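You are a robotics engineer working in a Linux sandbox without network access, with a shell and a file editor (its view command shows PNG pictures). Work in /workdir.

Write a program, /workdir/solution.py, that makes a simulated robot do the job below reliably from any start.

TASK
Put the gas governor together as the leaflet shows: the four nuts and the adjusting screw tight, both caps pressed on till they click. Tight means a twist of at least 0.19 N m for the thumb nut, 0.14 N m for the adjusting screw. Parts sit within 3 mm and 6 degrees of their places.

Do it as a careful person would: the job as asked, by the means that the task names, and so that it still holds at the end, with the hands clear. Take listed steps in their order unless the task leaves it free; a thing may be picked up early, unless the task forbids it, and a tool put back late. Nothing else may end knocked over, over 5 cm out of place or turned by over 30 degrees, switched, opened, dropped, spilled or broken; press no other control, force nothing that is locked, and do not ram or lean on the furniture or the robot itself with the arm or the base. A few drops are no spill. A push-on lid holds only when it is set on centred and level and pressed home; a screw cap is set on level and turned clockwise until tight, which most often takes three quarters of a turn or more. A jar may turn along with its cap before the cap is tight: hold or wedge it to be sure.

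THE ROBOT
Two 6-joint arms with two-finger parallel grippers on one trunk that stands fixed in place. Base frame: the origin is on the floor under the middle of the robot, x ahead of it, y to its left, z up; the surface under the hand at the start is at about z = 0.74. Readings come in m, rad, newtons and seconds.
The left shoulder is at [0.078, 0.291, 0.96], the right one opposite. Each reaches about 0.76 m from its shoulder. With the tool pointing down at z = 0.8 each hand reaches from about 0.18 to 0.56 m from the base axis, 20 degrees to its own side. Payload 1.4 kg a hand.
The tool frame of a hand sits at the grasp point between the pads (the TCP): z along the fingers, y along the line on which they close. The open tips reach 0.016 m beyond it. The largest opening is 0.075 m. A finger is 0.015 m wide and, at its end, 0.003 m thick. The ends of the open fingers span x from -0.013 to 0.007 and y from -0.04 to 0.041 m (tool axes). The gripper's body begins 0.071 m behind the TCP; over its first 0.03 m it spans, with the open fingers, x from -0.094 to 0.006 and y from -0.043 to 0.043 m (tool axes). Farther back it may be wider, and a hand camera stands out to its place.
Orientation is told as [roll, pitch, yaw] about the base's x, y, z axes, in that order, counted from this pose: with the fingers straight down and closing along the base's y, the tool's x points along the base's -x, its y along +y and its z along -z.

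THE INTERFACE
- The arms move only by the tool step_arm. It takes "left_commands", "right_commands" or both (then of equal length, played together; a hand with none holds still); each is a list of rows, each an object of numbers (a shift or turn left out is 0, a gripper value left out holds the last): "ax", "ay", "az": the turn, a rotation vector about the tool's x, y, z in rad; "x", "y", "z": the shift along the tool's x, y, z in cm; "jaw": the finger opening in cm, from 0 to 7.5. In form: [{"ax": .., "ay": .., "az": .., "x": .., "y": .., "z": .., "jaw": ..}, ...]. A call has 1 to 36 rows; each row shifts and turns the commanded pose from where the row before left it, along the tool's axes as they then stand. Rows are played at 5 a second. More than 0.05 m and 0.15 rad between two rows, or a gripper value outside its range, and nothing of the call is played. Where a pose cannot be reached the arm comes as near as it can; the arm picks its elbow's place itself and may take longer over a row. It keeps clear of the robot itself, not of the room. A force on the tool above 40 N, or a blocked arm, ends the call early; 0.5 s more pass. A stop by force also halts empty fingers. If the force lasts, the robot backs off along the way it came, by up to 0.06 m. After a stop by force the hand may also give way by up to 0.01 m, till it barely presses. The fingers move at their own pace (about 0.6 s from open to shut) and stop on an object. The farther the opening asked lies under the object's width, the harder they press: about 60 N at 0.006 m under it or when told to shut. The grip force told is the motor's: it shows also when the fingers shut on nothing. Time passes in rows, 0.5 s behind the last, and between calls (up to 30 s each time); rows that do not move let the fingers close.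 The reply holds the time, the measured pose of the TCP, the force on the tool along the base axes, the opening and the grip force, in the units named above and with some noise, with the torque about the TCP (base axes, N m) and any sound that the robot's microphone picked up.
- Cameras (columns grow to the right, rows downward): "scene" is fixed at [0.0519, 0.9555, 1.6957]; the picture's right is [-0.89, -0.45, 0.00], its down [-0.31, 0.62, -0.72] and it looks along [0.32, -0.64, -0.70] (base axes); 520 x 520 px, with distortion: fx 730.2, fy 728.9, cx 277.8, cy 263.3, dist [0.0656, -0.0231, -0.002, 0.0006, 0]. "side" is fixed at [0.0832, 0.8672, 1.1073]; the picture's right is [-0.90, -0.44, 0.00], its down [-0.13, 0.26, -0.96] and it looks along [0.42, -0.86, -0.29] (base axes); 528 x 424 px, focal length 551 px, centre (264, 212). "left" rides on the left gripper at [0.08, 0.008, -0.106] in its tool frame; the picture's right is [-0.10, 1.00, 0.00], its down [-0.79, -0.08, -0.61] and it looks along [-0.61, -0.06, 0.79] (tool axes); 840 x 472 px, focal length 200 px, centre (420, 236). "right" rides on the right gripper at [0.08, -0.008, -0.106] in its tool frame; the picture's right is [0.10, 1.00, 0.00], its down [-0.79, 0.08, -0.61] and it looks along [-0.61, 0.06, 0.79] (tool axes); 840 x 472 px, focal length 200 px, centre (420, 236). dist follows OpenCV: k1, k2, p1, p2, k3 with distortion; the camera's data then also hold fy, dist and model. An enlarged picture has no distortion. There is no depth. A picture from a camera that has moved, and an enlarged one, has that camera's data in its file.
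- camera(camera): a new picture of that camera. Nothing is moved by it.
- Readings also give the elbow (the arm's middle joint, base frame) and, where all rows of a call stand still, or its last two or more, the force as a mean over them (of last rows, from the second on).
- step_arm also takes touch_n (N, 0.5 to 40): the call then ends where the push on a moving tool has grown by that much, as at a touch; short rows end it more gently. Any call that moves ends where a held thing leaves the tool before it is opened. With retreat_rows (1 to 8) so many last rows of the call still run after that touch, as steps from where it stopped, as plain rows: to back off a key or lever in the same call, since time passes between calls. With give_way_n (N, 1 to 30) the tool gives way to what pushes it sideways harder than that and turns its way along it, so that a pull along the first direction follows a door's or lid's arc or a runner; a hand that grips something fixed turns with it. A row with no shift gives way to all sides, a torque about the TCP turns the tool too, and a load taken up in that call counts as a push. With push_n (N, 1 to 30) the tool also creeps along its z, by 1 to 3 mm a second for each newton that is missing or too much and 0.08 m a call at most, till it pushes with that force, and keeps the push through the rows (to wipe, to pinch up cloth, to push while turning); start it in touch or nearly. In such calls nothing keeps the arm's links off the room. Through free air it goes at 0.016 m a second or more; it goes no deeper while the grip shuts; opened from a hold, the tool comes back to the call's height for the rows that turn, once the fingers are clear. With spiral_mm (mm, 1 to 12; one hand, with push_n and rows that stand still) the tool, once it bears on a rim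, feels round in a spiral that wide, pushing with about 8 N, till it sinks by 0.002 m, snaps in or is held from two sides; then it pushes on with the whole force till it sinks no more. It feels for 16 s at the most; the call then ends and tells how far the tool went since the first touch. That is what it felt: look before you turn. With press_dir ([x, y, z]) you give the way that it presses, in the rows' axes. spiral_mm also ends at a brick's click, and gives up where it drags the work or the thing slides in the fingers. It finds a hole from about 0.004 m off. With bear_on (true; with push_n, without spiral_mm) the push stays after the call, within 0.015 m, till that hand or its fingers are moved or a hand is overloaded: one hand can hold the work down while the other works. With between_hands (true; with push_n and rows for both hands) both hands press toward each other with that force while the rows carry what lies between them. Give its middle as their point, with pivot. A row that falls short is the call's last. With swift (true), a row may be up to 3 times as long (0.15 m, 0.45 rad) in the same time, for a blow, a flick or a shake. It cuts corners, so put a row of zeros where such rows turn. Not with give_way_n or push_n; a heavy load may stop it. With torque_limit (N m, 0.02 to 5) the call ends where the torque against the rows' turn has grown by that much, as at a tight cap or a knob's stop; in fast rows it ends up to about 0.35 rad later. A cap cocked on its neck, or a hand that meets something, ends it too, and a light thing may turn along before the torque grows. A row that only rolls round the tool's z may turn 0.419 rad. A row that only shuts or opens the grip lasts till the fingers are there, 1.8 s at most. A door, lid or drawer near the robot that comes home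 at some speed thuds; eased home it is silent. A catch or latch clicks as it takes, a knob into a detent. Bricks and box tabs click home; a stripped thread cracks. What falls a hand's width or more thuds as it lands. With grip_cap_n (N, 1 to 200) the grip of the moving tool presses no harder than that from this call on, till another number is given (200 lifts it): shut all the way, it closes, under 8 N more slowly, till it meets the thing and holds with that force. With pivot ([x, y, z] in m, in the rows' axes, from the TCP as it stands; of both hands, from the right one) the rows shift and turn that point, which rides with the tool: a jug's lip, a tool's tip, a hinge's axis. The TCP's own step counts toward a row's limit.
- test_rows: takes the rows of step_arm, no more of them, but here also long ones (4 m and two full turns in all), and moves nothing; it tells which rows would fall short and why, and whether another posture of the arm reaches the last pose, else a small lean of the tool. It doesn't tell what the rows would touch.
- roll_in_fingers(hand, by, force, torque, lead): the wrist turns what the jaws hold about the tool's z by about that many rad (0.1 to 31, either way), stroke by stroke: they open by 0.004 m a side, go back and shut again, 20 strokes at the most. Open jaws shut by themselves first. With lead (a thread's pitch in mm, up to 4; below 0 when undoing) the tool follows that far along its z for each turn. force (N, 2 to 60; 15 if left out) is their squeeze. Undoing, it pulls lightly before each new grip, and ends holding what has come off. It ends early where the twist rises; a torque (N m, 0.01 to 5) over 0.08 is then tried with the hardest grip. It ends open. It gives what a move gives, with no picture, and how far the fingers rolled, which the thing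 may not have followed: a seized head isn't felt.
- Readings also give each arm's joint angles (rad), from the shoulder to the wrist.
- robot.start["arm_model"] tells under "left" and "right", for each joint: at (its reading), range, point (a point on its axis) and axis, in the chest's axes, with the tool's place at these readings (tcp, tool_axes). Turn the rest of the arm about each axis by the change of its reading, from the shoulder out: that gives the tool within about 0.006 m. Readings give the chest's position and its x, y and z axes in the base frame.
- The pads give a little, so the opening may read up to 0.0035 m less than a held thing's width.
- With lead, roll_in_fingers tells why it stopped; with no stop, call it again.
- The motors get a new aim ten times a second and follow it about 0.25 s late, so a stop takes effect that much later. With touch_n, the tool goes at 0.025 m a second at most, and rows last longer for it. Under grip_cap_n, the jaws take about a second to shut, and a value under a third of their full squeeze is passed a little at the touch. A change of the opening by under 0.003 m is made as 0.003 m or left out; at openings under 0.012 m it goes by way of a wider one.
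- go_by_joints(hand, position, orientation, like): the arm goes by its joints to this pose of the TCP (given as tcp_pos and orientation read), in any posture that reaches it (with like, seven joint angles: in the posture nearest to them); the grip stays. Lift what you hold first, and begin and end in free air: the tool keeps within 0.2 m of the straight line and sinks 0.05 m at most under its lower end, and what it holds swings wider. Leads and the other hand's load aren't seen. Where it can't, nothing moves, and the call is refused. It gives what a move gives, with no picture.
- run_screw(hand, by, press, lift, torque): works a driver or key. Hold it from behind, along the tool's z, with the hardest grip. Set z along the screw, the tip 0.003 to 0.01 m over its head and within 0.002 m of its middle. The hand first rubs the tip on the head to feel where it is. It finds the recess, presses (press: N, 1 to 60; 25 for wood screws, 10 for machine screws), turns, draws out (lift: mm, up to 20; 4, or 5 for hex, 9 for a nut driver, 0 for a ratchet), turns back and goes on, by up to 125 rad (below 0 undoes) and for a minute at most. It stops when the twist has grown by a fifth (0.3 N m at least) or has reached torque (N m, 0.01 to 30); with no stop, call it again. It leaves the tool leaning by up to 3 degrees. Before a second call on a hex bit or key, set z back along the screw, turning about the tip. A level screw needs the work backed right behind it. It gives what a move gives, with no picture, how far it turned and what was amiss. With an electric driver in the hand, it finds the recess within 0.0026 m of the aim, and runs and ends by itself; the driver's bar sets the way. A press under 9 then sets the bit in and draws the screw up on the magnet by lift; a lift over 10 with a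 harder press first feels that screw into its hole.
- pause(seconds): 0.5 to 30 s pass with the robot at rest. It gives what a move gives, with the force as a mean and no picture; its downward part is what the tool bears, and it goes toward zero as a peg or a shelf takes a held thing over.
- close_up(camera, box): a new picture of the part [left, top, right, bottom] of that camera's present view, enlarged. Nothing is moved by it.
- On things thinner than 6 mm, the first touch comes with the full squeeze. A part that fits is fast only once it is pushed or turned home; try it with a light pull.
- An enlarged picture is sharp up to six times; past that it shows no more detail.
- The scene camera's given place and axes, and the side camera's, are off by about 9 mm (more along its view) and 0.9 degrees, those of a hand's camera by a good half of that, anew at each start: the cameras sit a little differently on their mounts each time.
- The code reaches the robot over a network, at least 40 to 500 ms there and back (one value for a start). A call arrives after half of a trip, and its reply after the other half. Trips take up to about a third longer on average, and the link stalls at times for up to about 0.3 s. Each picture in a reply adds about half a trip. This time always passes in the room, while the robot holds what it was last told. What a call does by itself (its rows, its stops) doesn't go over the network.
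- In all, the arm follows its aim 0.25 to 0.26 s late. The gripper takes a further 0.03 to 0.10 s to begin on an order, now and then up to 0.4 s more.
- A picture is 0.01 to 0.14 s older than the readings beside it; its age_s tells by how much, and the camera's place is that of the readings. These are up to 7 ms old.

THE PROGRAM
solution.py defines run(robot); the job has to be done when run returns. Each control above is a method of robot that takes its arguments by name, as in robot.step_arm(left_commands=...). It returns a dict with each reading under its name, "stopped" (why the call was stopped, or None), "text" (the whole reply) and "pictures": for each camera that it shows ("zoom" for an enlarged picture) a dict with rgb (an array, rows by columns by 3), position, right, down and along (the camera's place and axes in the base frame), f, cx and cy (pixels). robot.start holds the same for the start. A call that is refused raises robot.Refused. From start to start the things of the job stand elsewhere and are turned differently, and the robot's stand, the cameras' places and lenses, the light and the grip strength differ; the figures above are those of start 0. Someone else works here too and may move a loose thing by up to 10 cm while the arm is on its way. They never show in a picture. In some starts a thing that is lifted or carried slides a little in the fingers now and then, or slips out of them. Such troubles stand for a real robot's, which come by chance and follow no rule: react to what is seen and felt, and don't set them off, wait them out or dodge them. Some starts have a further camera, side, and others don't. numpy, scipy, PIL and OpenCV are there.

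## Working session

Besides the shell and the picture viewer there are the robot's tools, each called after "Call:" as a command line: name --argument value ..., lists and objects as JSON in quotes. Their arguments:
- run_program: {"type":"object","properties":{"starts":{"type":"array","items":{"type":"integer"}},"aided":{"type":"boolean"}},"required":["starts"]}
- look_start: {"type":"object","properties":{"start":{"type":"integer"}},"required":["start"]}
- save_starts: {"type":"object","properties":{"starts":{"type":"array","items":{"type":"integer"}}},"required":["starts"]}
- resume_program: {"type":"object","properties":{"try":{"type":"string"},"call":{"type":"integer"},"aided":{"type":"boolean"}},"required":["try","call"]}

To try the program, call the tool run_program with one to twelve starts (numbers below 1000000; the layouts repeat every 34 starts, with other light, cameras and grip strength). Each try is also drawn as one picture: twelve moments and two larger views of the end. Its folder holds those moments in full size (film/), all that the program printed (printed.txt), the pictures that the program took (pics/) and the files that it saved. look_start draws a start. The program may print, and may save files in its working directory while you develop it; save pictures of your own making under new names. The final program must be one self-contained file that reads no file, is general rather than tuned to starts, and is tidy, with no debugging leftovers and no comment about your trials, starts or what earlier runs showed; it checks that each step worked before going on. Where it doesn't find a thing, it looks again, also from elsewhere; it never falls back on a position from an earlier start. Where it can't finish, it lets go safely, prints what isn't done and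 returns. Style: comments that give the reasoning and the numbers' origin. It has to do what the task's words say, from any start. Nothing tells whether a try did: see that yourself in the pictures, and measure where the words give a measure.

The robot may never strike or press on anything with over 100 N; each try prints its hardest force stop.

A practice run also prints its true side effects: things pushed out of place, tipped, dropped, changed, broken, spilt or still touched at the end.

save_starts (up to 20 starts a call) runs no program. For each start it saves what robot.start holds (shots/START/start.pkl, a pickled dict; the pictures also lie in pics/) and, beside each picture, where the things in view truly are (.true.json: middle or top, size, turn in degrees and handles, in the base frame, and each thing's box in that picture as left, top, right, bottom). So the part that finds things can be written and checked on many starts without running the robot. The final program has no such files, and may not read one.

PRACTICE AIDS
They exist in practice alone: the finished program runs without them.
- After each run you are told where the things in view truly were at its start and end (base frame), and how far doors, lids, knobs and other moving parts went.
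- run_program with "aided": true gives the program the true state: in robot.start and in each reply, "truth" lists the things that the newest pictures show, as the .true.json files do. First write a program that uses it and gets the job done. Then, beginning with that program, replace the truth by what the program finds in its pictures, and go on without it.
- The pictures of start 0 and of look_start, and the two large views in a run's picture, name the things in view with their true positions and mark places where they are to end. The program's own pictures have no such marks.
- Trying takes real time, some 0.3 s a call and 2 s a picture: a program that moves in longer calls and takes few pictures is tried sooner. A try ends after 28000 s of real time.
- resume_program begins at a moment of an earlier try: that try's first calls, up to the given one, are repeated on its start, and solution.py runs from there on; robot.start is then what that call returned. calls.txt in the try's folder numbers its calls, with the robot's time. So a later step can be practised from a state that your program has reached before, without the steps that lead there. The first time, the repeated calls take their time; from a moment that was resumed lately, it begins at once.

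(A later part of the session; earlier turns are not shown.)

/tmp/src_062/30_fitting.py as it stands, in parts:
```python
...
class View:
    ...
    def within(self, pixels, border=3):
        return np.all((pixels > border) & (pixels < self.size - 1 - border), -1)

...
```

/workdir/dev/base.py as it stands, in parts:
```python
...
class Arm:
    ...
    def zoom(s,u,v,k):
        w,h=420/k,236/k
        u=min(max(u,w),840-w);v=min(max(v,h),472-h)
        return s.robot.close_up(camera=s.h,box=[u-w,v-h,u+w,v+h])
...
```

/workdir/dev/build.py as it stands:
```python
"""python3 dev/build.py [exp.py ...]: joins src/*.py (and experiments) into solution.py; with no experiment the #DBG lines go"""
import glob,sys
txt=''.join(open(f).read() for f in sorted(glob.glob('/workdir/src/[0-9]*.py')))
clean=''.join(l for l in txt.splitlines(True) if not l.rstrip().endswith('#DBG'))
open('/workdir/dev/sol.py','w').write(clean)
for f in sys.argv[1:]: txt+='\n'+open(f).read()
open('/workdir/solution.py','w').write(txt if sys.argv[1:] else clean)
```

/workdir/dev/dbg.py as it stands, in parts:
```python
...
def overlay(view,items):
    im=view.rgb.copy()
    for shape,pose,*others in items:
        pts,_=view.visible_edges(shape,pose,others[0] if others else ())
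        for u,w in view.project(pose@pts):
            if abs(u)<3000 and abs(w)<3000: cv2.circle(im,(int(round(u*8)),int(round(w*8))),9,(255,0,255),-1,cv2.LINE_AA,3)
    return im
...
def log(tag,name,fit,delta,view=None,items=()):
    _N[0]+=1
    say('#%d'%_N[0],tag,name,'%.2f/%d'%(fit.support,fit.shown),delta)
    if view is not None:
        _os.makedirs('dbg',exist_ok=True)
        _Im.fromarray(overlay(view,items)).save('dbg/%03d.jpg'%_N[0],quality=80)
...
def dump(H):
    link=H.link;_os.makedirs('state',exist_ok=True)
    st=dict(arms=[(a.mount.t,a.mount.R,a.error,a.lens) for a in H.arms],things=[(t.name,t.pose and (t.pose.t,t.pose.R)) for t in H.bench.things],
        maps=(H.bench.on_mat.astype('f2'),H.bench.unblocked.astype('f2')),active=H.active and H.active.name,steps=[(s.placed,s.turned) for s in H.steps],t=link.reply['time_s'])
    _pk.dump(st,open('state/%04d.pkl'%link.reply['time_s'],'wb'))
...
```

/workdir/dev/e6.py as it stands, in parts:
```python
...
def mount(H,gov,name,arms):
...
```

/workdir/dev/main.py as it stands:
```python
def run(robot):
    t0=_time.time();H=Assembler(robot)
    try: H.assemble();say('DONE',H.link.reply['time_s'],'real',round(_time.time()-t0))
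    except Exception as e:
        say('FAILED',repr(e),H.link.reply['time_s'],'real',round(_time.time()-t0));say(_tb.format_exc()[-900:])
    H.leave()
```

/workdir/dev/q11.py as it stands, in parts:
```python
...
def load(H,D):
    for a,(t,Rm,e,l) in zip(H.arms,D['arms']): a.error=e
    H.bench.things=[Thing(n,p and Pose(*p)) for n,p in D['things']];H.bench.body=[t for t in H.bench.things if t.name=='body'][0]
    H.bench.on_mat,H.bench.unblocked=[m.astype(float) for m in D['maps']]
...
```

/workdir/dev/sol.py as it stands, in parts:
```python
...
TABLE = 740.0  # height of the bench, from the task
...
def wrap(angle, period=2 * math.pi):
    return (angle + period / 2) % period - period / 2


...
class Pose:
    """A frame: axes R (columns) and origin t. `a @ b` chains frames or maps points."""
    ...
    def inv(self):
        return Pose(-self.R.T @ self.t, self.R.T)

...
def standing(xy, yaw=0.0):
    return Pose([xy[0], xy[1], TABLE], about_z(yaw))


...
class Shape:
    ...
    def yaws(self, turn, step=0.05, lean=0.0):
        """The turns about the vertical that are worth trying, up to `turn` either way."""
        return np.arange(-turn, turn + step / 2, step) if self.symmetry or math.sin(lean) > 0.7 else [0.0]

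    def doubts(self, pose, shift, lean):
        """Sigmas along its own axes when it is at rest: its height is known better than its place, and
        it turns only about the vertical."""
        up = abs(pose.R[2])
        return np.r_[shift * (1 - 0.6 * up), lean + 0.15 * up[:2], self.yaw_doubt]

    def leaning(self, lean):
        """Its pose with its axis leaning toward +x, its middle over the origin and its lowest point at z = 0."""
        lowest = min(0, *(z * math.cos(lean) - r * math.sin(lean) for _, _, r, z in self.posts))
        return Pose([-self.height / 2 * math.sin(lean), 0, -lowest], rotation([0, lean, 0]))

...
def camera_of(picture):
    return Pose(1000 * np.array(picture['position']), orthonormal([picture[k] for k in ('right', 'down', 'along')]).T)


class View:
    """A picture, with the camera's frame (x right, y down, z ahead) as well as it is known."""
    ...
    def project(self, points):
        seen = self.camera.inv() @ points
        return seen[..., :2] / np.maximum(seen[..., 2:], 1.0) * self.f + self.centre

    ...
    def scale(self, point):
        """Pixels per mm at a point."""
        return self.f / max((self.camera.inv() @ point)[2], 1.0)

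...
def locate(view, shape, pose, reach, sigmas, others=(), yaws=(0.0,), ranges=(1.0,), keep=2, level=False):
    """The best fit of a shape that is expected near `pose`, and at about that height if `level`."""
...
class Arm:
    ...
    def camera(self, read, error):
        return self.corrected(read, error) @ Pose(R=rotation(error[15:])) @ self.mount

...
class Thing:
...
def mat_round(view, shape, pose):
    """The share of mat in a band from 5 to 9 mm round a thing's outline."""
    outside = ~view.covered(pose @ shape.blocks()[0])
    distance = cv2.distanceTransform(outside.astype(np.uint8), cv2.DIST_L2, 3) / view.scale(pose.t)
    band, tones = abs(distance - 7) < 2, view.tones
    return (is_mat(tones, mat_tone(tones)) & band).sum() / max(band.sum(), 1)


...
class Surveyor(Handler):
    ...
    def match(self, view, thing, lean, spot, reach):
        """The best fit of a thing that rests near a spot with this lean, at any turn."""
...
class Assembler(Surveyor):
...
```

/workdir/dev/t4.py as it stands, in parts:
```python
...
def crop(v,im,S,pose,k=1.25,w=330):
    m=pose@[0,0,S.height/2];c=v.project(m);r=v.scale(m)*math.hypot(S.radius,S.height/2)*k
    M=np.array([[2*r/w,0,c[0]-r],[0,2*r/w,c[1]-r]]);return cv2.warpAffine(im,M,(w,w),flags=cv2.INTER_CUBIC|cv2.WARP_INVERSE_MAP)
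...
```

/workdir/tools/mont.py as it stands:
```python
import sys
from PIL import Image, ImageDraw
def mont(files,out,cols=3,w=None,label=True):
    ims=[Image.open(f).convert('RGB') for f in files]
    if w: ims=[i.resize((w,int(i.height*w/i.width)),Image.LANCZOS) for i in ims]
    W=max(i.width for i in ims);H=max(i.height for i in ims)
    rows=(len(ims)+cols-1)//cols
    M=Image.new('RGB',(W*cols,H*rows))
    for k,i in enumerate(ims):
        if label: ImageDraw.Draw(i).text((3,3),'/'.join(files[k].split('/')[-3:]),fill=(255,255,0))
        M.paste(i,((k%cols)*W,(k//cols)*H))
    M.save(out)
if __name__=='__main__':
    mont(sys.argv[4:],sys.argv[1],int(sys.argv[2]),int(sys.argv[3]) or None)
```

```bash
cd /workdir; ls -t dev/*.py | head -30; for f in dev/q9.py dev/q10.py; do echo "## $f"; cat $f; done; ls runs/063_start30/pics | tail -5; grep -c . runs/063_start30/calls.txt; tail -3 runs/063_start30/calls.txt
```

```text
dev/q13.py
dev/sol.py
dev/e19.py
dev/_state.py
dev/q12.py
dev/u2b.py
dev/u3.py
dev/u2.py
dev/u1.py
dev/e18.py
dev/q11.py
dev/e17.py
dev/q10.py
dev/dbg.py
dev/resume.py
dev/e16.py
dev/q9.py
dev/q8.py
dev/e15.py
dev/e14.py
dev/main.py
dev/e13.py
dev/e11.py
dev/e12.py
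dev/e10.py
dev/maps.py
dev/build.py
dev/q7.py
dev/q6.py
dev/q5.py
## dev/q9.py
"""offline planner: toppled parts"""
from sol import *
import sol,pickle,glob,sys,json,time
np.set_printoptions(precision=0,suppress=True,linewidth=170)
class R: pass
class Fake(Assembler):
    def pick(self,g): g.arm.grasp=g;self.bench.things.remove(g.thing);self.n.append(g.thing.name[:3]+g.arm.name[0].upper()+('%d'%round(math.degrees(g.tilt)) if g.tilt else ''))
    def set_down(self,arm,place): arm.held.pose=arm.held.settled(place);self.bench.things.append(arm.held);arm.grasp=None;self.n[-1]+='*%d'%math.degrees(place.lean)
rng=np.random.default_rng(int(sys.argv[1]))
ok=bad=0
for s in range(int(sys.argv[1]),20,2):
    r=R();r.start=pickle.load(open(f'/workdir/shots/{s}/start.pkl','rb'))
    T=json.load(open(glob.glob(f'/workdir/shots/{s}/pics/*scene*.true.json')[0]));T=T if isinstance(T,list) else T.get('things',T)
    H=Fake(r);H.n=[];t0=time.time();H.bench.on_mat=H.bench.unblocked=np.full(Plan.POINTS.shape[:2],300.)
    for t in T:
        c=[x for x in H.bench.missing() if x.name==t['name'].replace('governor ','')]
        if c: c[0].pose=standing(np.array(t['centre'][:2])*1000,math.radians(t['yaw']))
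    b=H.bench.body
    for i in range(8):
        if H.suits(b.pose,2): break
        H.arrange()
    out=[]
    for st in H.steps:
        arms=list(H.workers(st))
        part=min((t for t in H.bench.others() if t.name==st.name),key=lambda t:min(a.distance(t.pose.t) for a in arms))
        H.n=[]
        if st.name in TOPPLED and rng.random()<0.4:
            p=part.pose.t;lean=rng.choice(part.leans[1:]);part.pose=standing(p,rng.uniform(0,6.28))@part.shape.leaning(lean)
            t0=time.time()
            try: a=H.fetch(part,arms);a.grasp=None;ok+=1;res='ok'
            except Trouble: bad+=1;res='BAD d%.0f'%min(a.distance(p) for a in H.arms);H.bench.things.remove(part)
            out.append('%s%d:%s %s %.0fs'%(st.name[:8],math.degrees(lean),' '.join(H.n),res,time.time()-t0))
        else:
            a=H.fetch(part,arms);a.grasp=None
        b.shape=b.shape.plus(part.shape,(*st.at,st.seat))
    print(s,' | '.join(out),flush=True)
print(ok,bad)
## dev/q10.py
from sol import *
import pickle,sys,glob
from PIL import Image
np.set_printoptions(precision=1,suppress=True,linewidth=170)
class R: pass
D=pickle.load(open(sorted(glob.glob('/workdir/runs/055_start113/state/*.pkl'))[-1],'rb'))
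r=R();r.start=pickle.load(open('/workdir/shots/11/start.pkl','rb'))
H=Assembler(r)
for a,(t,Rm,e,l) in zip(H.arms,D['arms']): a.error=e
H.bench.things=[Thing(n,p and Pose(*p)) for n,p in D['things']];H.bench.body=H.bench.things[-1]
H.bench.on_mat,H.bench.unblocked=[m.astype(float) for m in D['maps']]
nut=H.bench.things[0];arm=H.arms[1]
print(nut.pose.t,H.bench.unblocked[Plan.cells(nut.pose.t)],H.bench.on_mat[Plan.cells(nut.pose.t)])
for tilt in TILTS[3:]:
  for turn in (-.5,-.26,0,.26,.5):
    g=Grasp(arm,nut,arm.bearing(nut.pose.t)+turn,tilt);p=g.pose();pts=p@Gripper(g.opening).hull()
    print(round(math.degrees(tilt)),turn,'%.2f %.2f'%(arm.margin(p),arm.margin(p.raised(g.rise))),round(H.bench.room(pts)),round(H.room(arm,p,g.opening,g.rise,H.bench.others(nut),0)))
im=np.dstack([np.clip(H.bench.unblocked*3+100,0,255),np.clip(H.bench.on_mat*3,0,255),255*(H.bench.unblocked<0)]).astype('u1')
for t in H.bench.others(): cv2.circle(im,tuple(int(i) for i in Plan.cells(t.pose.t))[::-1],5,(0,0,0),-1)
Image.fromarray(im[::-1,::-1]).save('/workdir/view/map.png')
976_zoom.png
980_zoom.json
980_zoom.png
983_zoom.json
983_zoom.png
3116
3114 3912.1 s close_up
3115 3913.8 s step_arm
3116 3915.1 s step_arm
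```

```bash
cd /workdir; cat dev/u2b.py; cat dev/u3.py; cat dev/e18.py; grep -h 'examine' runs/0[5-6]*/log.txt | awk '{print}' | grep -E ' (8[5-9]|9[0-9]|10[0-9])\.[0-9]+ ' | awk '$0 ~ / 0\.[4-9][0-9]\/|1\.[0-9][0-9]\//' | wc -l
```

```text
from sol import *
import pickle,glob
np.set_printoptions(precision=2,suppress=True,linewidth=200)
S=[s for f in sorted(glob.glob('/workdir/runs/059_*/shots.pkl')) for s in pickle.load(open(f,'rb'))]
class B:
    def others(self,*a): return []
H=Surveyor.__new__(Surveyor);H.bench=B()
def ringscore(v,pose,r,z):
    sh=Shape(r,0).ring(r,z);P=sh.edges[0]
    px,n=v.edge_pixels(pose,P[:,:3],P[:,3:]);off,sure=v.crossings(px,n,4)
    return (sure*np.exp(-.5*(off/0.7)**2)).max(1).mean()
from u2b import *
for name in ['thumb nut','test point cap','dust cap','spring button','adjusting screw']:
  for tilt in (0,180,90,99):
    rows=[]
    for s in [s for s in S if s['name']==name and s['true'] and s['true'][0]==tilt and s['k'] in ((0,1,2,3) if tilt==180 else (0,2))]:
        v=View(s['pic'],Pose(*s['cam']));t=Thing(name);F=[H.match(v,t,l,s['spot'],20) for l in t.leans]
        rows.append([f.support*f.shown**.25 for f in F]+[F[{0:0,90:1,99:1,180:2}[tilt]].support])
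    if rows: print(name,tilt);print(np.array(rows).T)
def true_of(H,name,near):
    T=[t for t in truth_now(H) if t['name']==name]
    if not T: return None
    t=min(T,key=lambda t:np.linalg.norm(1000*np.array(t['centre'][:2])-near[:2]))
    return t['tilt'],np.round(1000*np.array(t['centre'])-near,1)
def mid(th): return th.pose@[0,0,th.shape.height/2]
def topple(H,th):
    gs=H.grasps(th,H.arms,RIGHTING,H.bench.others(th))
    for g in gs: g.lay(RIGHTING.sum()-g.tilt)
    gs=[g for g in gs if g.posture.lean>th.pose.lean+1]
    return H.carry(gs,H.arms,False)
SHOTS=[]
def shoot(H,th):
    spot=mid(th)*[1,1,0]+[0,0,TABLE]
    for k,(out,turn) in enumerate(((95,0),(30,0.0),(160,0.5),(130,-0.7))):
        arm=min(H.arms,key=lambda a:a.distance(spot))
        place=spot+out*(about_z(turn)@unit([*(arm.base-spot[:2]),0]))+(H.bench.ceiling()-TABLE+168)*UP
        place[0]=max(place[0],BEAM+60)
        pose=arm.drawn_in(arm.aimed(place,spot))
        H.travel(arm,arm.drawn_in(arm.aimed(pose@arm.mount.t,spot)),75)
        v=arm.look(spot+10*UP,50)
        SHOTS.append(dict(name=th.name,true=true_of(H,th.name,spot),spot=spot,pic=dict(rgb=v.rgb,f=v.f,cx=v.centre[0]+.5,cy=v.centre[1]+.5),cam=(v.camera.t,v.camera.R),k=k))
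    say('SHOT',th.name,SHOTS[-1]['true'])
    _pk.dump(SHOTS,open('shots.pkl','wb'))
def run(robot):
    H=Assembler(robot);H.calibrate();H.survey()
    jobs=['thumb nut','test point cap','dust cap','spring button','adjusting screw']
    for name in jobs:
        c=[t for t in H.bench.others() if t.name==name and not t.toppled]
        if not c: continue
        th=min(c,key=lambda t:min(a.distance(t.pose.t) for a in H.arms))
        say('TOPPLE',name)
        try:
            shoot(H,th)
            for i in range(2):
                if not topple(H,th):
                    H.shift(th,H.arms,True)
                    if not topple(H,th): say('NO WAY');break
                say('TRUE toppled',name,round(math.degrees(th.pose.lean)),true_of(H,name,mid(th)))
            shoot(H,th)
        except Trouble as e:
            say('TROUBLE in toppling',e)
            try: H.empty_hands();H.survey()
            except Trouble: pass
    dump(H)
    H.leave();say('DONE')
34
```

```bash
cd /workdir; cat runs/063_start30/pics/983_zoom.json; cat > dev/u4.py <<'EOF'
"""collect pictures of lying parts (examine + following observes)"""
from sol import *
import pickle,glob,re,json,os
from PIL import Image
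class R: pass
r=R();r.start=pickle.load(open('/workdir/shots/11/start.pkl','rb'))
out=[]
for run in sorted(glob.glob('/workdir/runs/0[56]*_start*')):
    if not os.path.exists(run+'/log.txt') or not glob.glob(run+'/state/*.pkl'): continue
    hits=[]
    for l in open(run+'/log.txt'):
        m=re.match(r'#(\d+) examine (.*) (\d\.\d\d)/(\d+) \[(.*)\]',l)
        if m:
            v=np.array(re.findall(r'-?\d+\.\d+',m[5]),float)
            if float(m[3])>.45 and 80<v[3]<110 and m[2] not in('filter ring','spring'): hits.append((int(m[1]),m[2],v))
    if not hits: continue
    D=pickle.load(open(sorted(glob.glob(run+'/state/*.pkl'))[-1],'rb'))
    files=sorted(glob.glob(run+'/pics/*zoom.png'))
    small=np.array([np.array(Image.open(f).convert('L').resize((42,24),Image.BOX),float).ravel() for f in files])
    for n,name,v in hits:
        d=np.array(Image.open(run+'/dbg/%03d.jpg'%n).convert('L').resize((42,24),Image.BOX),float).ravel()
        e=abs(small-d).mean(1);f=files[e.argmin()]
        J=json.load(open(f[:-3]+'json'));print(run[-12:],n,name,round(e.min(),2),f[-13:],flush=True)
        if e.min()>1.5: continue
        J['rgb']=np.array(Image.open(f).convert('RGB'))
        out.append(dict(run=run,n=n,name=name,v=v,pic=J,arms=D['arms']))
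pickle.dump(out,open('/workdir/cases/lying.dat','wb'))
EOF
cd dev; time python3 u4.py
```

```text
{"position": [0.3271, 0.2633, 1.0137], "right": [0.5568, 0.8303, 0.0276], "down": [0.6414, -0.4509, 0.6207], "along": [0.5277, -0.3278, -0.7836], "f": 549.7, "cx": 422.7, "cy": 417.1, "age_s": 0.075}/055_start85 67 valve spindle 0.26 /469_zoom.png
/055_start85 76 valve spindle 0.3 /566_zoom.png
/055_start85 79 valve spindle 0.27 /631_zoom.png
/055_start85 82 valve spindle 0.28 /692_zoom.png
/063_start30 58 valve spindle 0.25 /419_zoom.png
/063_start30 68 valve spindle 0.28 /524_zoom.png
/063_start30 79 valve spindle 0.26 /627_zoom.png
/063_start30 151 thumb nut 0.22 1091_zoom.png
/063_start30 273 thumb nut 0.26 2754_zoom.png
real	0m15.218s
user	0m13.632s
sys	0m0.738s
```

```bash
cd /workdir/dev; cat > u5.py <<'EOF'
from sol import *
import pickle,glob,json
from PIL import Image
np.set_printoptions(precision=2,suppress=True,linewidth=200)
class R: pass
r=R();r.start=pickle.load(open('/workdir/shots/11/start.pkl','rb'))
C=[]
for s in pickle.load(open('/workdir/cases/lying.dat','rb')):
    if s['name']!='thumb nut': continue
    raw=camera_of(s['pic']);H=Assembler(r);a=H.arms[0]
    read=raw@a.mount.inv();t,Rm,e,l=s['arms'][0];a.mount=Pose(t,Rm)
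    C.append((s['name'],View(s['pic'],a.camera(read,np.array(e))),np.r_[s['v'][:2],TABLE]))
for f in sorted(glob.glob('/workdir/runs/059_*/shots.pkl')):
    for s in pickle.load(open(f,'rb')):
        if s['true'] and 80<s['true'][0]<110: C.append((s['name'],View(s['pic'],Pose(*s['cam'])),s['spot']))
print(len(C));ims=[]
for i,(name,v,spot) in enumerate(C):
    th=Thing(name);shape=th.shape;lean=th.leans[1]
    pose=standing(spot)@shape.leaning(lean);sig=shape.doubts(pose,7,.008)
    sectors=np.array_split(shape.yaws(math.pi,.08,lean),8)
    F=[locate(v,shape,pose,20+shape.height/4,sig,(),y,(0.96,0.98,1,1.02,1.04),level=True) for y in sectors]
    A=max(F,key=lambda f:f.support);B=max([f for f in F if abs(wrap(f.pose.azimuth-A.pose.azimuth))>2],key=lambda f:f.support)
    print(i,name,'A %.2f/%d B %.2f/%d'%(A.support,A.shown,B.support,B.shown),'pow %.2f %.2f'%(A.support*A.shown**.25,B.support*B.shown**.25),'mat %.2f %.2f'%(mat_round(v,shape,A.pose),mat_round(v,shape,B.pose)))
    row=[]
    for f in (A,B):
        im=overlay(v,[(shape,f.pose)]);c=v.project(f.pose@[0,0,shape.height/2]);h=shape.size*v.scale(f.pose.t)*1.3
        row.append(np.array(Image.fromarray(im).crop([int(x) for x in (*(c-h),*(c+h))]).resize((200,200))))
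    im=np.hstack(row).copy();cv2.putText(im,str(i),(3,15),0,.6,(255,255,0),2);ims.append(im)
ims+=[0*ims[0]]*(-len(ims)%4)
Image.fromarray(np.vstack([np.hstack(ims[i:i+4]) for i in range(0,len(ims),4)])).save('/workdir/view/a.jpg')
EOF
python3 u5.py
```

```text
50
0 thumb nut A 0.60/138 B 0.45/147 pow 2.05 1.57 mat 1.00 1.00Traceback (most recent call last):
  File "/workdir/dev/u5.py", line 26, in <module>
    im=overlay(v,[(shape,f.pose)]);c=v.project(f.pose@[0,0,shape.height/2]);h=shape.size*v.scale(f.pose.t)*1.3
       ^^^^^^^
NameError: name 'overlay' is not defined
```

View /workdir/view/a.jpg

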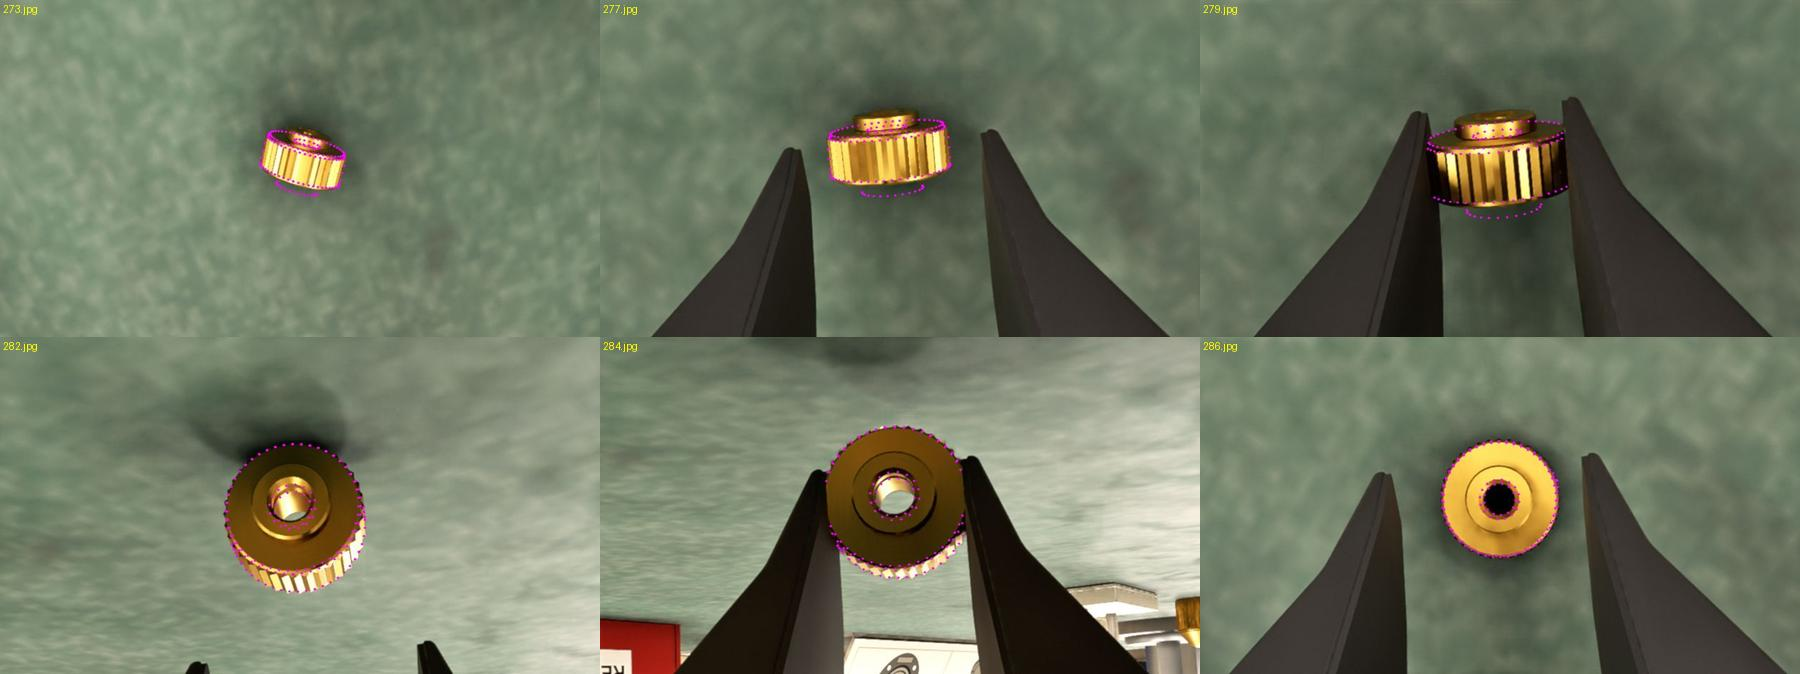

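```bash
cd /workdir; python3 dev/build.py dev/dbg.py dev/main.py; cd dev; python3 u5.py 2>&1 | paste - - | cut -c1-170
```

```text
50	0 thumb nut A 0.60/138 B 0.45/147 pow 2.05 1.57 mat 1.00 1.00
Traceback (most recent call last):	  File "/workdir/dev/u5.py", line 26, in <module>
NameError: name 'overlay' is not defined	
```

```bash
cd /workdir; cat dev/build.py; cd dev; sed -i 's/^class R: pass/exec(open("dbg.py").read().split("_N=")[0])\nclass R: pass/' u5.py; python3 u5.py 2>&1 | paste - - | cut -c1-170
```

```text
"""python3 dev/build.py [exp.py ...]: joins src/*.py (and experiments) into solution.py; with no experiment the #DBG lines go"""
import glob,sys
txt=''.join(open(f).read() for f in sorted(glob.glob('/workdir/src/[0-9]*.py')))
clean=''.join(l for l in txt.splitlines(True) if not l.rstrip().endswith('#DBG'))
open('/workdir/dev/sol.py','w').write(clean)
for f in sys.argv[1:]: txt+='\n'+open(f).read()
open('/workdir/solution.py','w').write(txt if sys.argv[1:] else clean)
50	0 thumb nut A 0.60/138 B 0.45/147 pow 2.05 1.57 mat 1.00 1.00
1 thumb nut A 0.49/144 B 0.37/154 pow 1.69 1.30 mat 1.00 1.00	2 test point cap A 0.82/75 B 0.46/94 pow 2.42 1.42 mat 1.00 1.00
3 test point cap A 0.67/73 B 0.48/82 pow 1.96 1.46 mat 1.00 1.00	4 test point cap A 0.79/75 B 0.36/93 pow 2.33 1.13 mat 1.00 1.00
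5 test point cap A 0.85/76 B 0.36/92 pow 2.51 1.11 mat 1.00 1.00	6 dust cap A 0.81/144 B 0.30/186 pow 2.81 1.11 mat 1.00 1.00
7 dust cap A 0.74/140 B 0.60/108 pow 2.55 1.93 mat 1.00 1.00	8 dust cap A 0.79/149 B 0.49/184 pow 2.76 1.82 mat 1.00 1.00
9 dust cap A 0.80/144 B 0.26/186 pow 2.76 0.97 mat 1.00 1.00	10 dust cap A 0.81/144 B 0.28/187 pow 2.82 1.02 mat 0.97 0.98
11 dust cap A 0.72/140 B 0.57/108 pow 2.48 1.85 mat 1.00 1.00	12 dust cap A 0.79/149 B 0.47/183 pow 2.76 1.74 mat 0.96 0.96
13 dust cap A 0.75/144 B 0.28/186 pow 2.59 1.04 mat 0.98 0.98	14 spring button A 0.73/115 B 0.45/130 pow 2.40 1.53 mat 1.00 1.00
15 spring button A 0.60/115 B 0.46/93 pow 1.98 1.42 mat 1.00 1.00	16 spring button A 0.73/119 B 0.51/127 pow 2.41 1.70 mat 1.00 1.00
17 spring button A 0.67/115 B 0.52/94 pow 2.20 1.61 mat 1.00 1.00	18 adjusting screw A 0.49/179 B 0.22/173 pow 1.79 0.79 mat 0.98 0.93
19 adjusting screw A 0.43/158 B 0.22/153 pow 1.52 0.76 mat 1.00 0.97	20 adjusting screw A 0.54/181 B 0.25/171 pow 1.99 0.90 mat 0.99 0.85
21 adjusting screw A 0.45/181 B 0.23/171 pow 1.66 0.84 mat 0.97 0.90	22 thumb nut A 0.48/143 B 0.35/186 pow 1.65 1.28 mat 1.00 1.00
23 thumb nut A 0.52/145 B 0.40/159 pow 1.79 1.42 mat 1.00 1.00	24 thumb nut A 0.53/144 B 0.37/198 pow 1.83 1.37 mat 1.00 1.00
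25 thumb nut A 0.60/145 B 0.41/159 pow 2.07 1.46 mat 1.00 1.00	26 test point cap A 0.70/75 B 0.38/93 pow 2.07 1.18 mat 1.00 1.00
27 test point cap A 0.69/72 B 0.47/82 pow 2.02 1.40 mat 1.00 1.00	28 test point cap A 0.72/76 B 0.34/92 pow 2.12 1.04 mat 1.00 1.00
29 test point cap A 0.71/76 B 0.38/93 pow 2.10 1.17 mat 1.00 1.00	30 dust cap A 0.76/144 B 0.25/186 pow 2.65 0.94 mat 1.00 1.00
31 dust cap A 0.53/141 B 0.41/108 pow 1.82 1.32 mat 1.00 1.00	32 dust cap A 0.78/149 B 0.47/183 pow 2.73 1.73 mat 1.00 1.00
33 dust cap A 0.76/144 B 0.28/187 pow 2.65 1.03 mat 1.00 1.00	34 adjusting screw A 0.50/181 B 0.20/173 pow 1.83 0.74 mat 1.00 0.90
35 adjusting screw A 0.41/161 B 0.19/155 pow 1.46 0.68 mat 1.00 0.95	36 adjusting screw A 0.56/181 B 0.29/172 pow 2.05 1.05 mat 1.00 0.83
37 adjusting screw A 0.48/161 B 0.18/172 pow 1.71 0.67 mat 1.00 0.99	38 thumb nut A 0.44/142 B 0.36/186 pow 1.51 1.32 mat 1.00 1.00
39 thumb nut A 0.47/140 B 0.34/152 pow 1.63 1.21 mat 1.00 1.00	40 thumb nut A 0.50/142 B 0.35/190 pow 1.73 1.32 mat 1.00 1.00
41 thumb nut A 0.51/143 B 0.32/188 pow 1.75 1.19 mat 1.00 1.00	42 test point cap A 0.79/74 B 0.37/92 pow 2.31 1.16 mat 1.00 1.00
43 test point cap A 0.69/73 B 0.42/82 pow 2.02 1.27 mat 1.00 1.00	44 test point cap A 0.77/76 B 0.38/92 pow 2.27 1.18 mat 1.00 1.00
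45 test point cap A 0.75/76 B 0.38/93 pow 2.21 1.19 mat 1.00 1.00	46 dust cap A 0.68/144 B 0.27/186 pow 2.36 0.99 mat 1.00 1.00
47 dust cap A 0.68/140 B 0.57/108 pow 2.35 1.83 mat 0.99 1.00	48 dust cap A 0.71/149 B 0.43/184 pow 2.47 1.57 mat 0.97 0.97
49 dust cap A 0.72/145 B 0.34/186 pow 2.49 1.26 mat 1.00 1.00	
```

View /workdir/view/a.jpg

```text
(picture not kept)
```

```bash
cd /workdir; ls runs/063_start26/pics | head; ls runs/063_start24/pics | head -6; python3 tools/mont.py view/a.jpg 2 900 runs/063_start26/film/00*.png runs/063_start24/film/00*.png start0/pics/000_side.png  runs/063_start26/film/02*.png
```

```text
000_left.json
000_left.png
000_right.json
000_right.png
000_scene.json
000_scene.png
000_side.json
000_side.png
004_zoom.json
004_zoom.png
000_left.json
000_left.png
000_right.json
000_right.png
000_scene.json
000_scene.png
```

View /workdir/view/a.jpg

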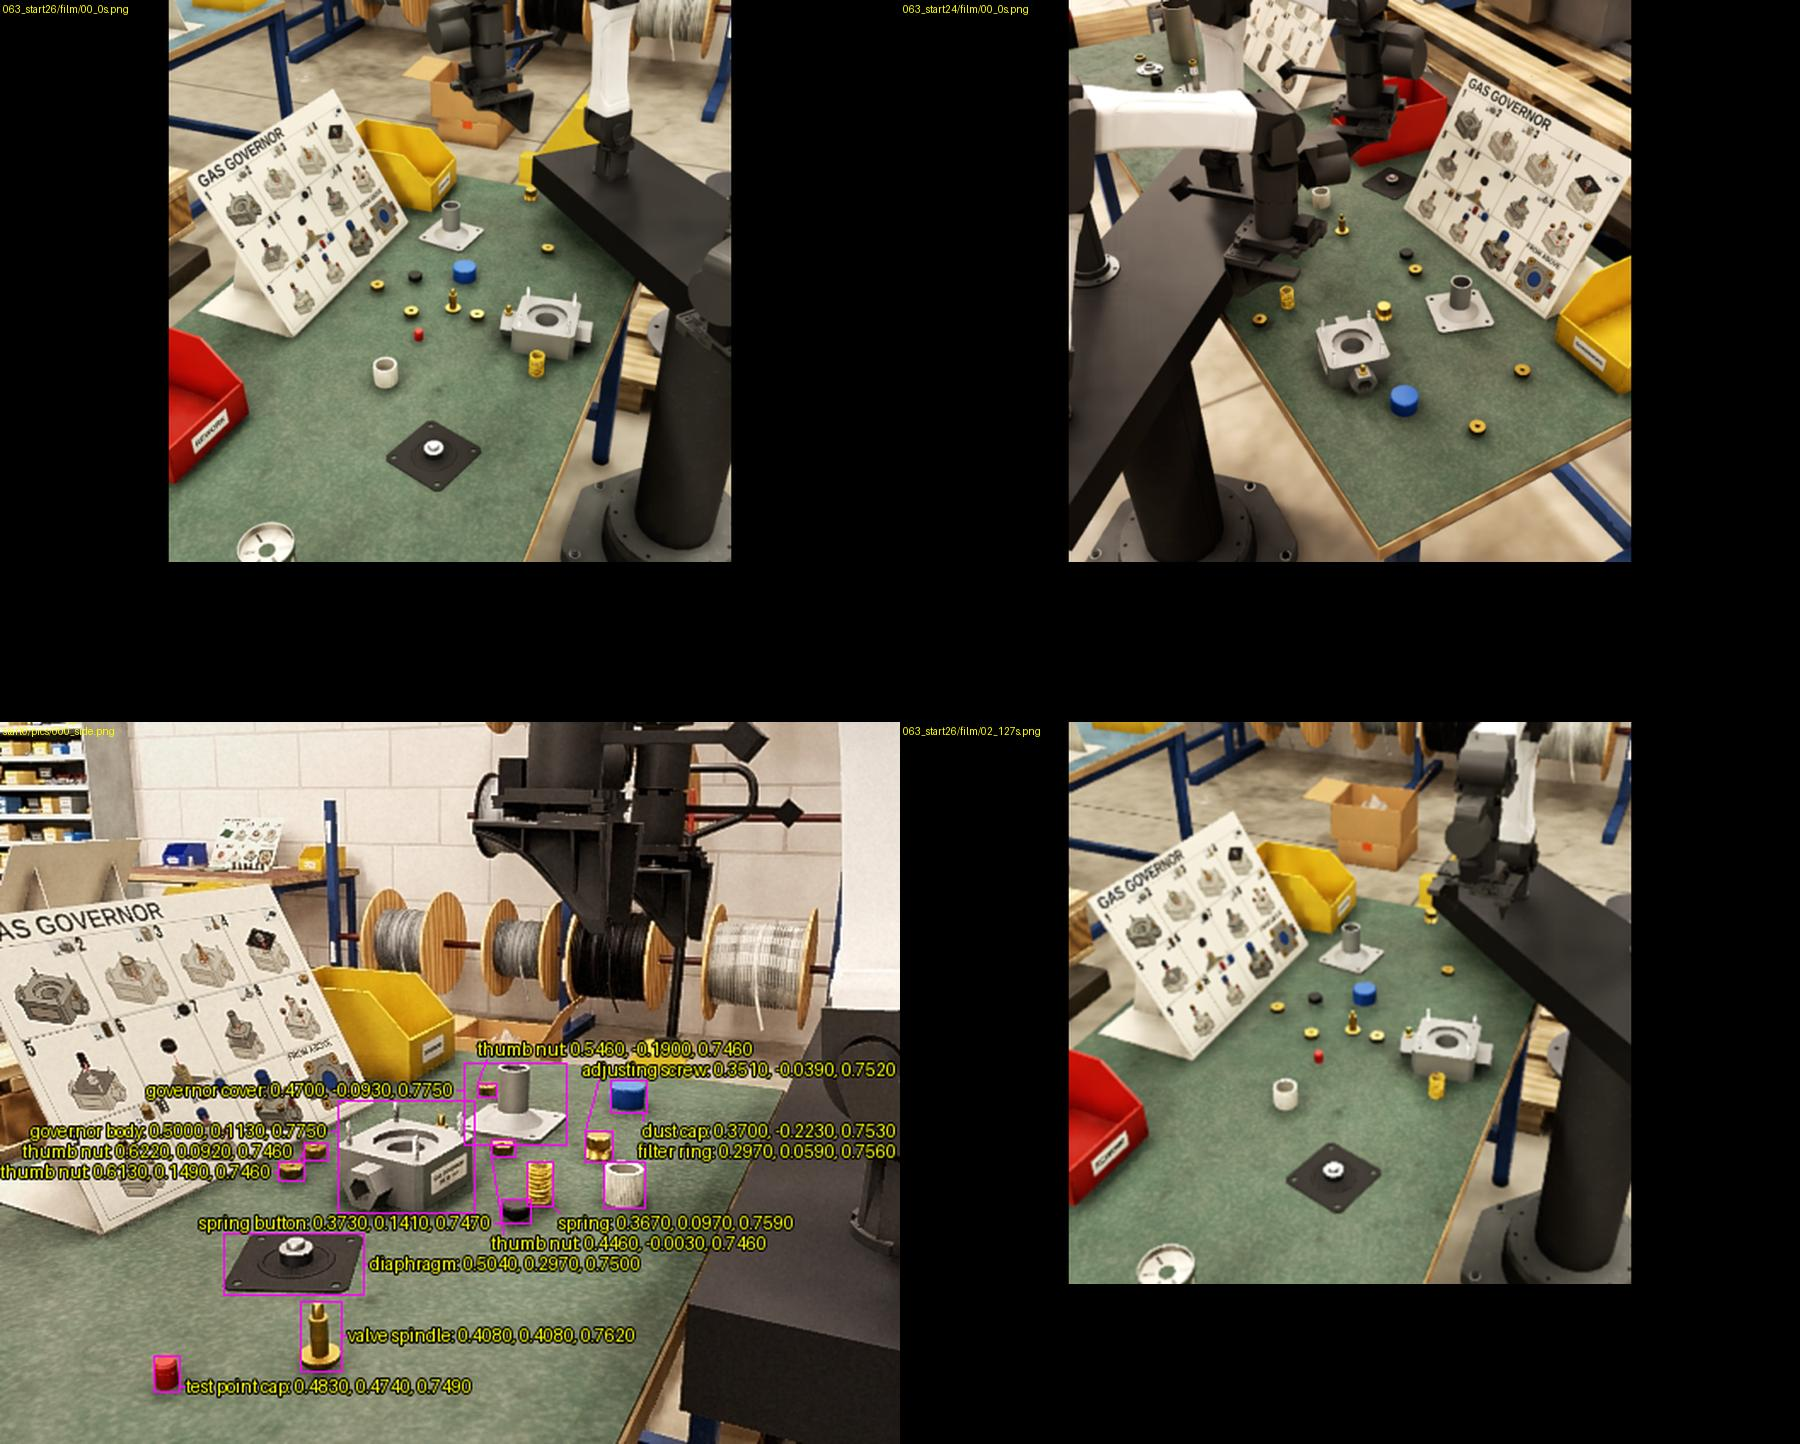

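```bash
cd /workdir/dev; cat > b1.py <<'EOF'
from sol import *
import pickle,glob,json,sys
from PIL import Image
np.set_printoptions(precision=1,suppress=True,linewidth=200)
class R: pass
def load(run):
    r=R();r.start=pickle.load(open('/workdir/shots/11/start.pkl','rb'));H=Assembler(r)
    D=pickle.load(open(sorted(glob.glob(run+'/state/*.pkl'))[0],'rb'));nom=[a.mount for a in H.arms]
    for a,(t,Rm,e,l) in zip(H.arms,D['arms']): a.mount=Pose(t,Rm);a.error=np.array(e)
    def view(f):
        J=json.load(open(f[:-3]+'json'));J['rgb']=np.array(Image.open(f).convert('RGB'))
        raw=camera_of(J)
        if 'left' not in f and 'right' not in f: return View(J,raw)
        k=int('right' in f);a=H.arms[k];return View(J,a.camera(raw@nom[k].inv(),a.error))
    return H,view
def box(v,x0,x1,y,z0,z1):
    im=v.rgb.copy();C=np.array([[a,b,c] for a in (x0,x1) for b in (-y,y) for c in (z0,z1)],float)
    for i in range(8):
        for j in range(i):
            if (C[i]!=C[j]).sum()==1:
                P=C[i]+(C[j]-C[i])*np.linspace(0,1,60)[:,None];ok=(v.camera.inv()@P)[:,2]>20
                for u,w in v.project(P[ok]):
                    if abs(u)<3000 and abs(w)<3000: cv2.circle(im,(int(u),int(w)),1,(255,0,255) if min(C[i][2],C[j][2])==z1 else (0,255,255),-1)
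    return im
if __name__=='__main__':
    run='/workdir/runs/063_start26';H,view=load(run)
    F=[f for f in sorted(glob.glob(run+'/pics/*.png'),key=lambda f:int(f.split('/')[-1].split('_')[0])) if 'left' in f or 'right' in f][2:14]
    print([f[-14:] for f in F])
    ims=[box(view(f),-60,165,400,820,880) for f in F]
    Image.fromarray(np.vstack([np.hstack(ims[i:i+2]) for i in (0,6,8)])).save('/workdir/view/a.jpg')
EOF
python3 b1.py
```

```text
['s/070_left.png', 's/073_left.png', 's/077_left.png', 's/080_left.png', 's/084_left.png', 's/087_left.png', '/092_right.png', '/095_right.png', '/099_right.png', '/102_right.png', '/106_right.png', '/109_right.png']
```

View /workdir/view/a.jpg

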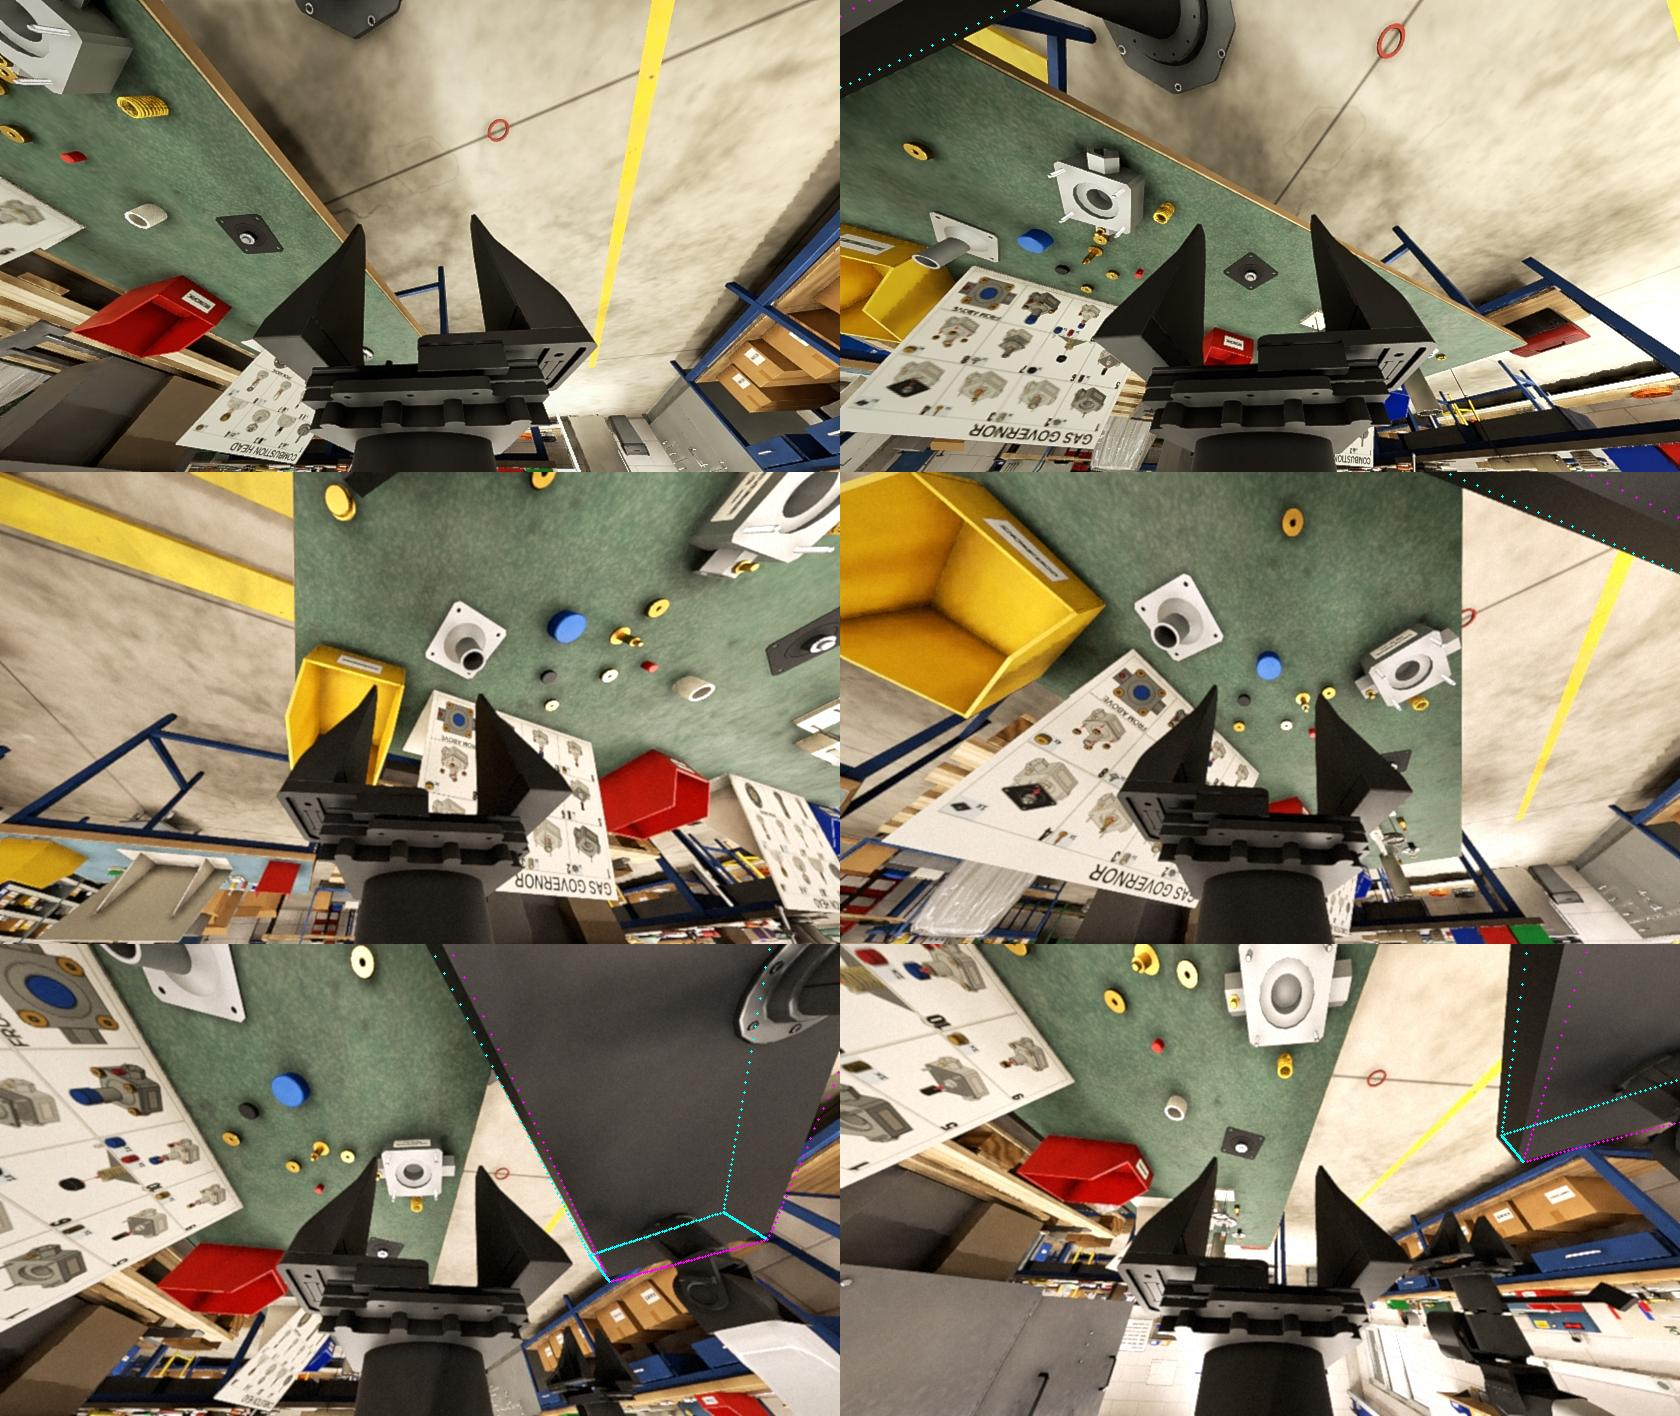

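```bash
cd /workdir/dev; cat > b2.py <<'EOF'
from b1 import *
import itertools
res=[]
for s in (20,21,24,26,28,30):
    run='/workdir/runs/063_start%d'%s;H,view=load(run)
    F=[f for f in sorted(glob.glob(run+'/pics/*.png'),key=lambda f:int(f.split('/')[-1].split('_')[0])) if 'left' in f or 'right' in f][2:14]
    V=[view(f) for f in F]
    G=[np.linalg.norm(np.dstack([cv2.Sobel(np.log(v.smooth),-1,1,0),cv2.Sobel(np.log(v.smooth),-1,0,1)]),axis=2) for v in V]
    X,Z=np.arange(140,190,2.),np.arange(770,900,2.)
    S=np.zeros((len(X),len(Z)))
    ys=np.linspace(-330,330,60)
    for v,g in zip(V,G):
        g=np.minimum(g,0.5)
        P=np.stack(np.broadcast_arrays(X[:,None,None],ys[None,None],Z[None,:,None]),-1)
        px=v.project(P);ok=v.within(px)&((v.camera.inv()@P)[...,2]>30)&(px[...,1]<260)
        val=cv2.remap(g,px.reshape(-1,60,2).astype('f4'),None,cv2.INTER_LINEAR).reshape(ok.shape)
        S+=((val-.15)*ok).sum(2)
    pk=(S==ndimage.maximum_filter(S,7));I=sorted([(S[i,j],X[i],Z[j]) for i,j in np.argwhere(pk)])[::-1][:3]
    print(s,np.round(I).tolist())
EOF
python3 b2.py; cd ..; python3 tools/mont.py view/a.jpg 4 450 runs/063_start26/film/*.png
```

```text
20 [[48.0, 158.0, 796.0], [47.0, 154.0, 786.0], [26.0, 160.0, 862.0]]
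21 [[51.0, 160.0, 796.0], [27.0, 160.0, 856.0], [26.0, 170.0, 866.0]]
24 [[45.0, 164.0, 798.0], [34.0, 174.0, 868.0], [33.0, 162.0, 846.0]]
26 [[40.0, 162.0, 802.0], [37.0, 158.0, 770.0], [26.0, 172.0, 862.0]]
28 [[47.0, 160.0, 776.0], [27.0, 170.0, 848.0], [26.0, 174.0, 870.0]]
30 [[51.0, 158.0, 774.0], [50.0, 160.0, 798.0], [29.0, 160.0, 854.0]]
```

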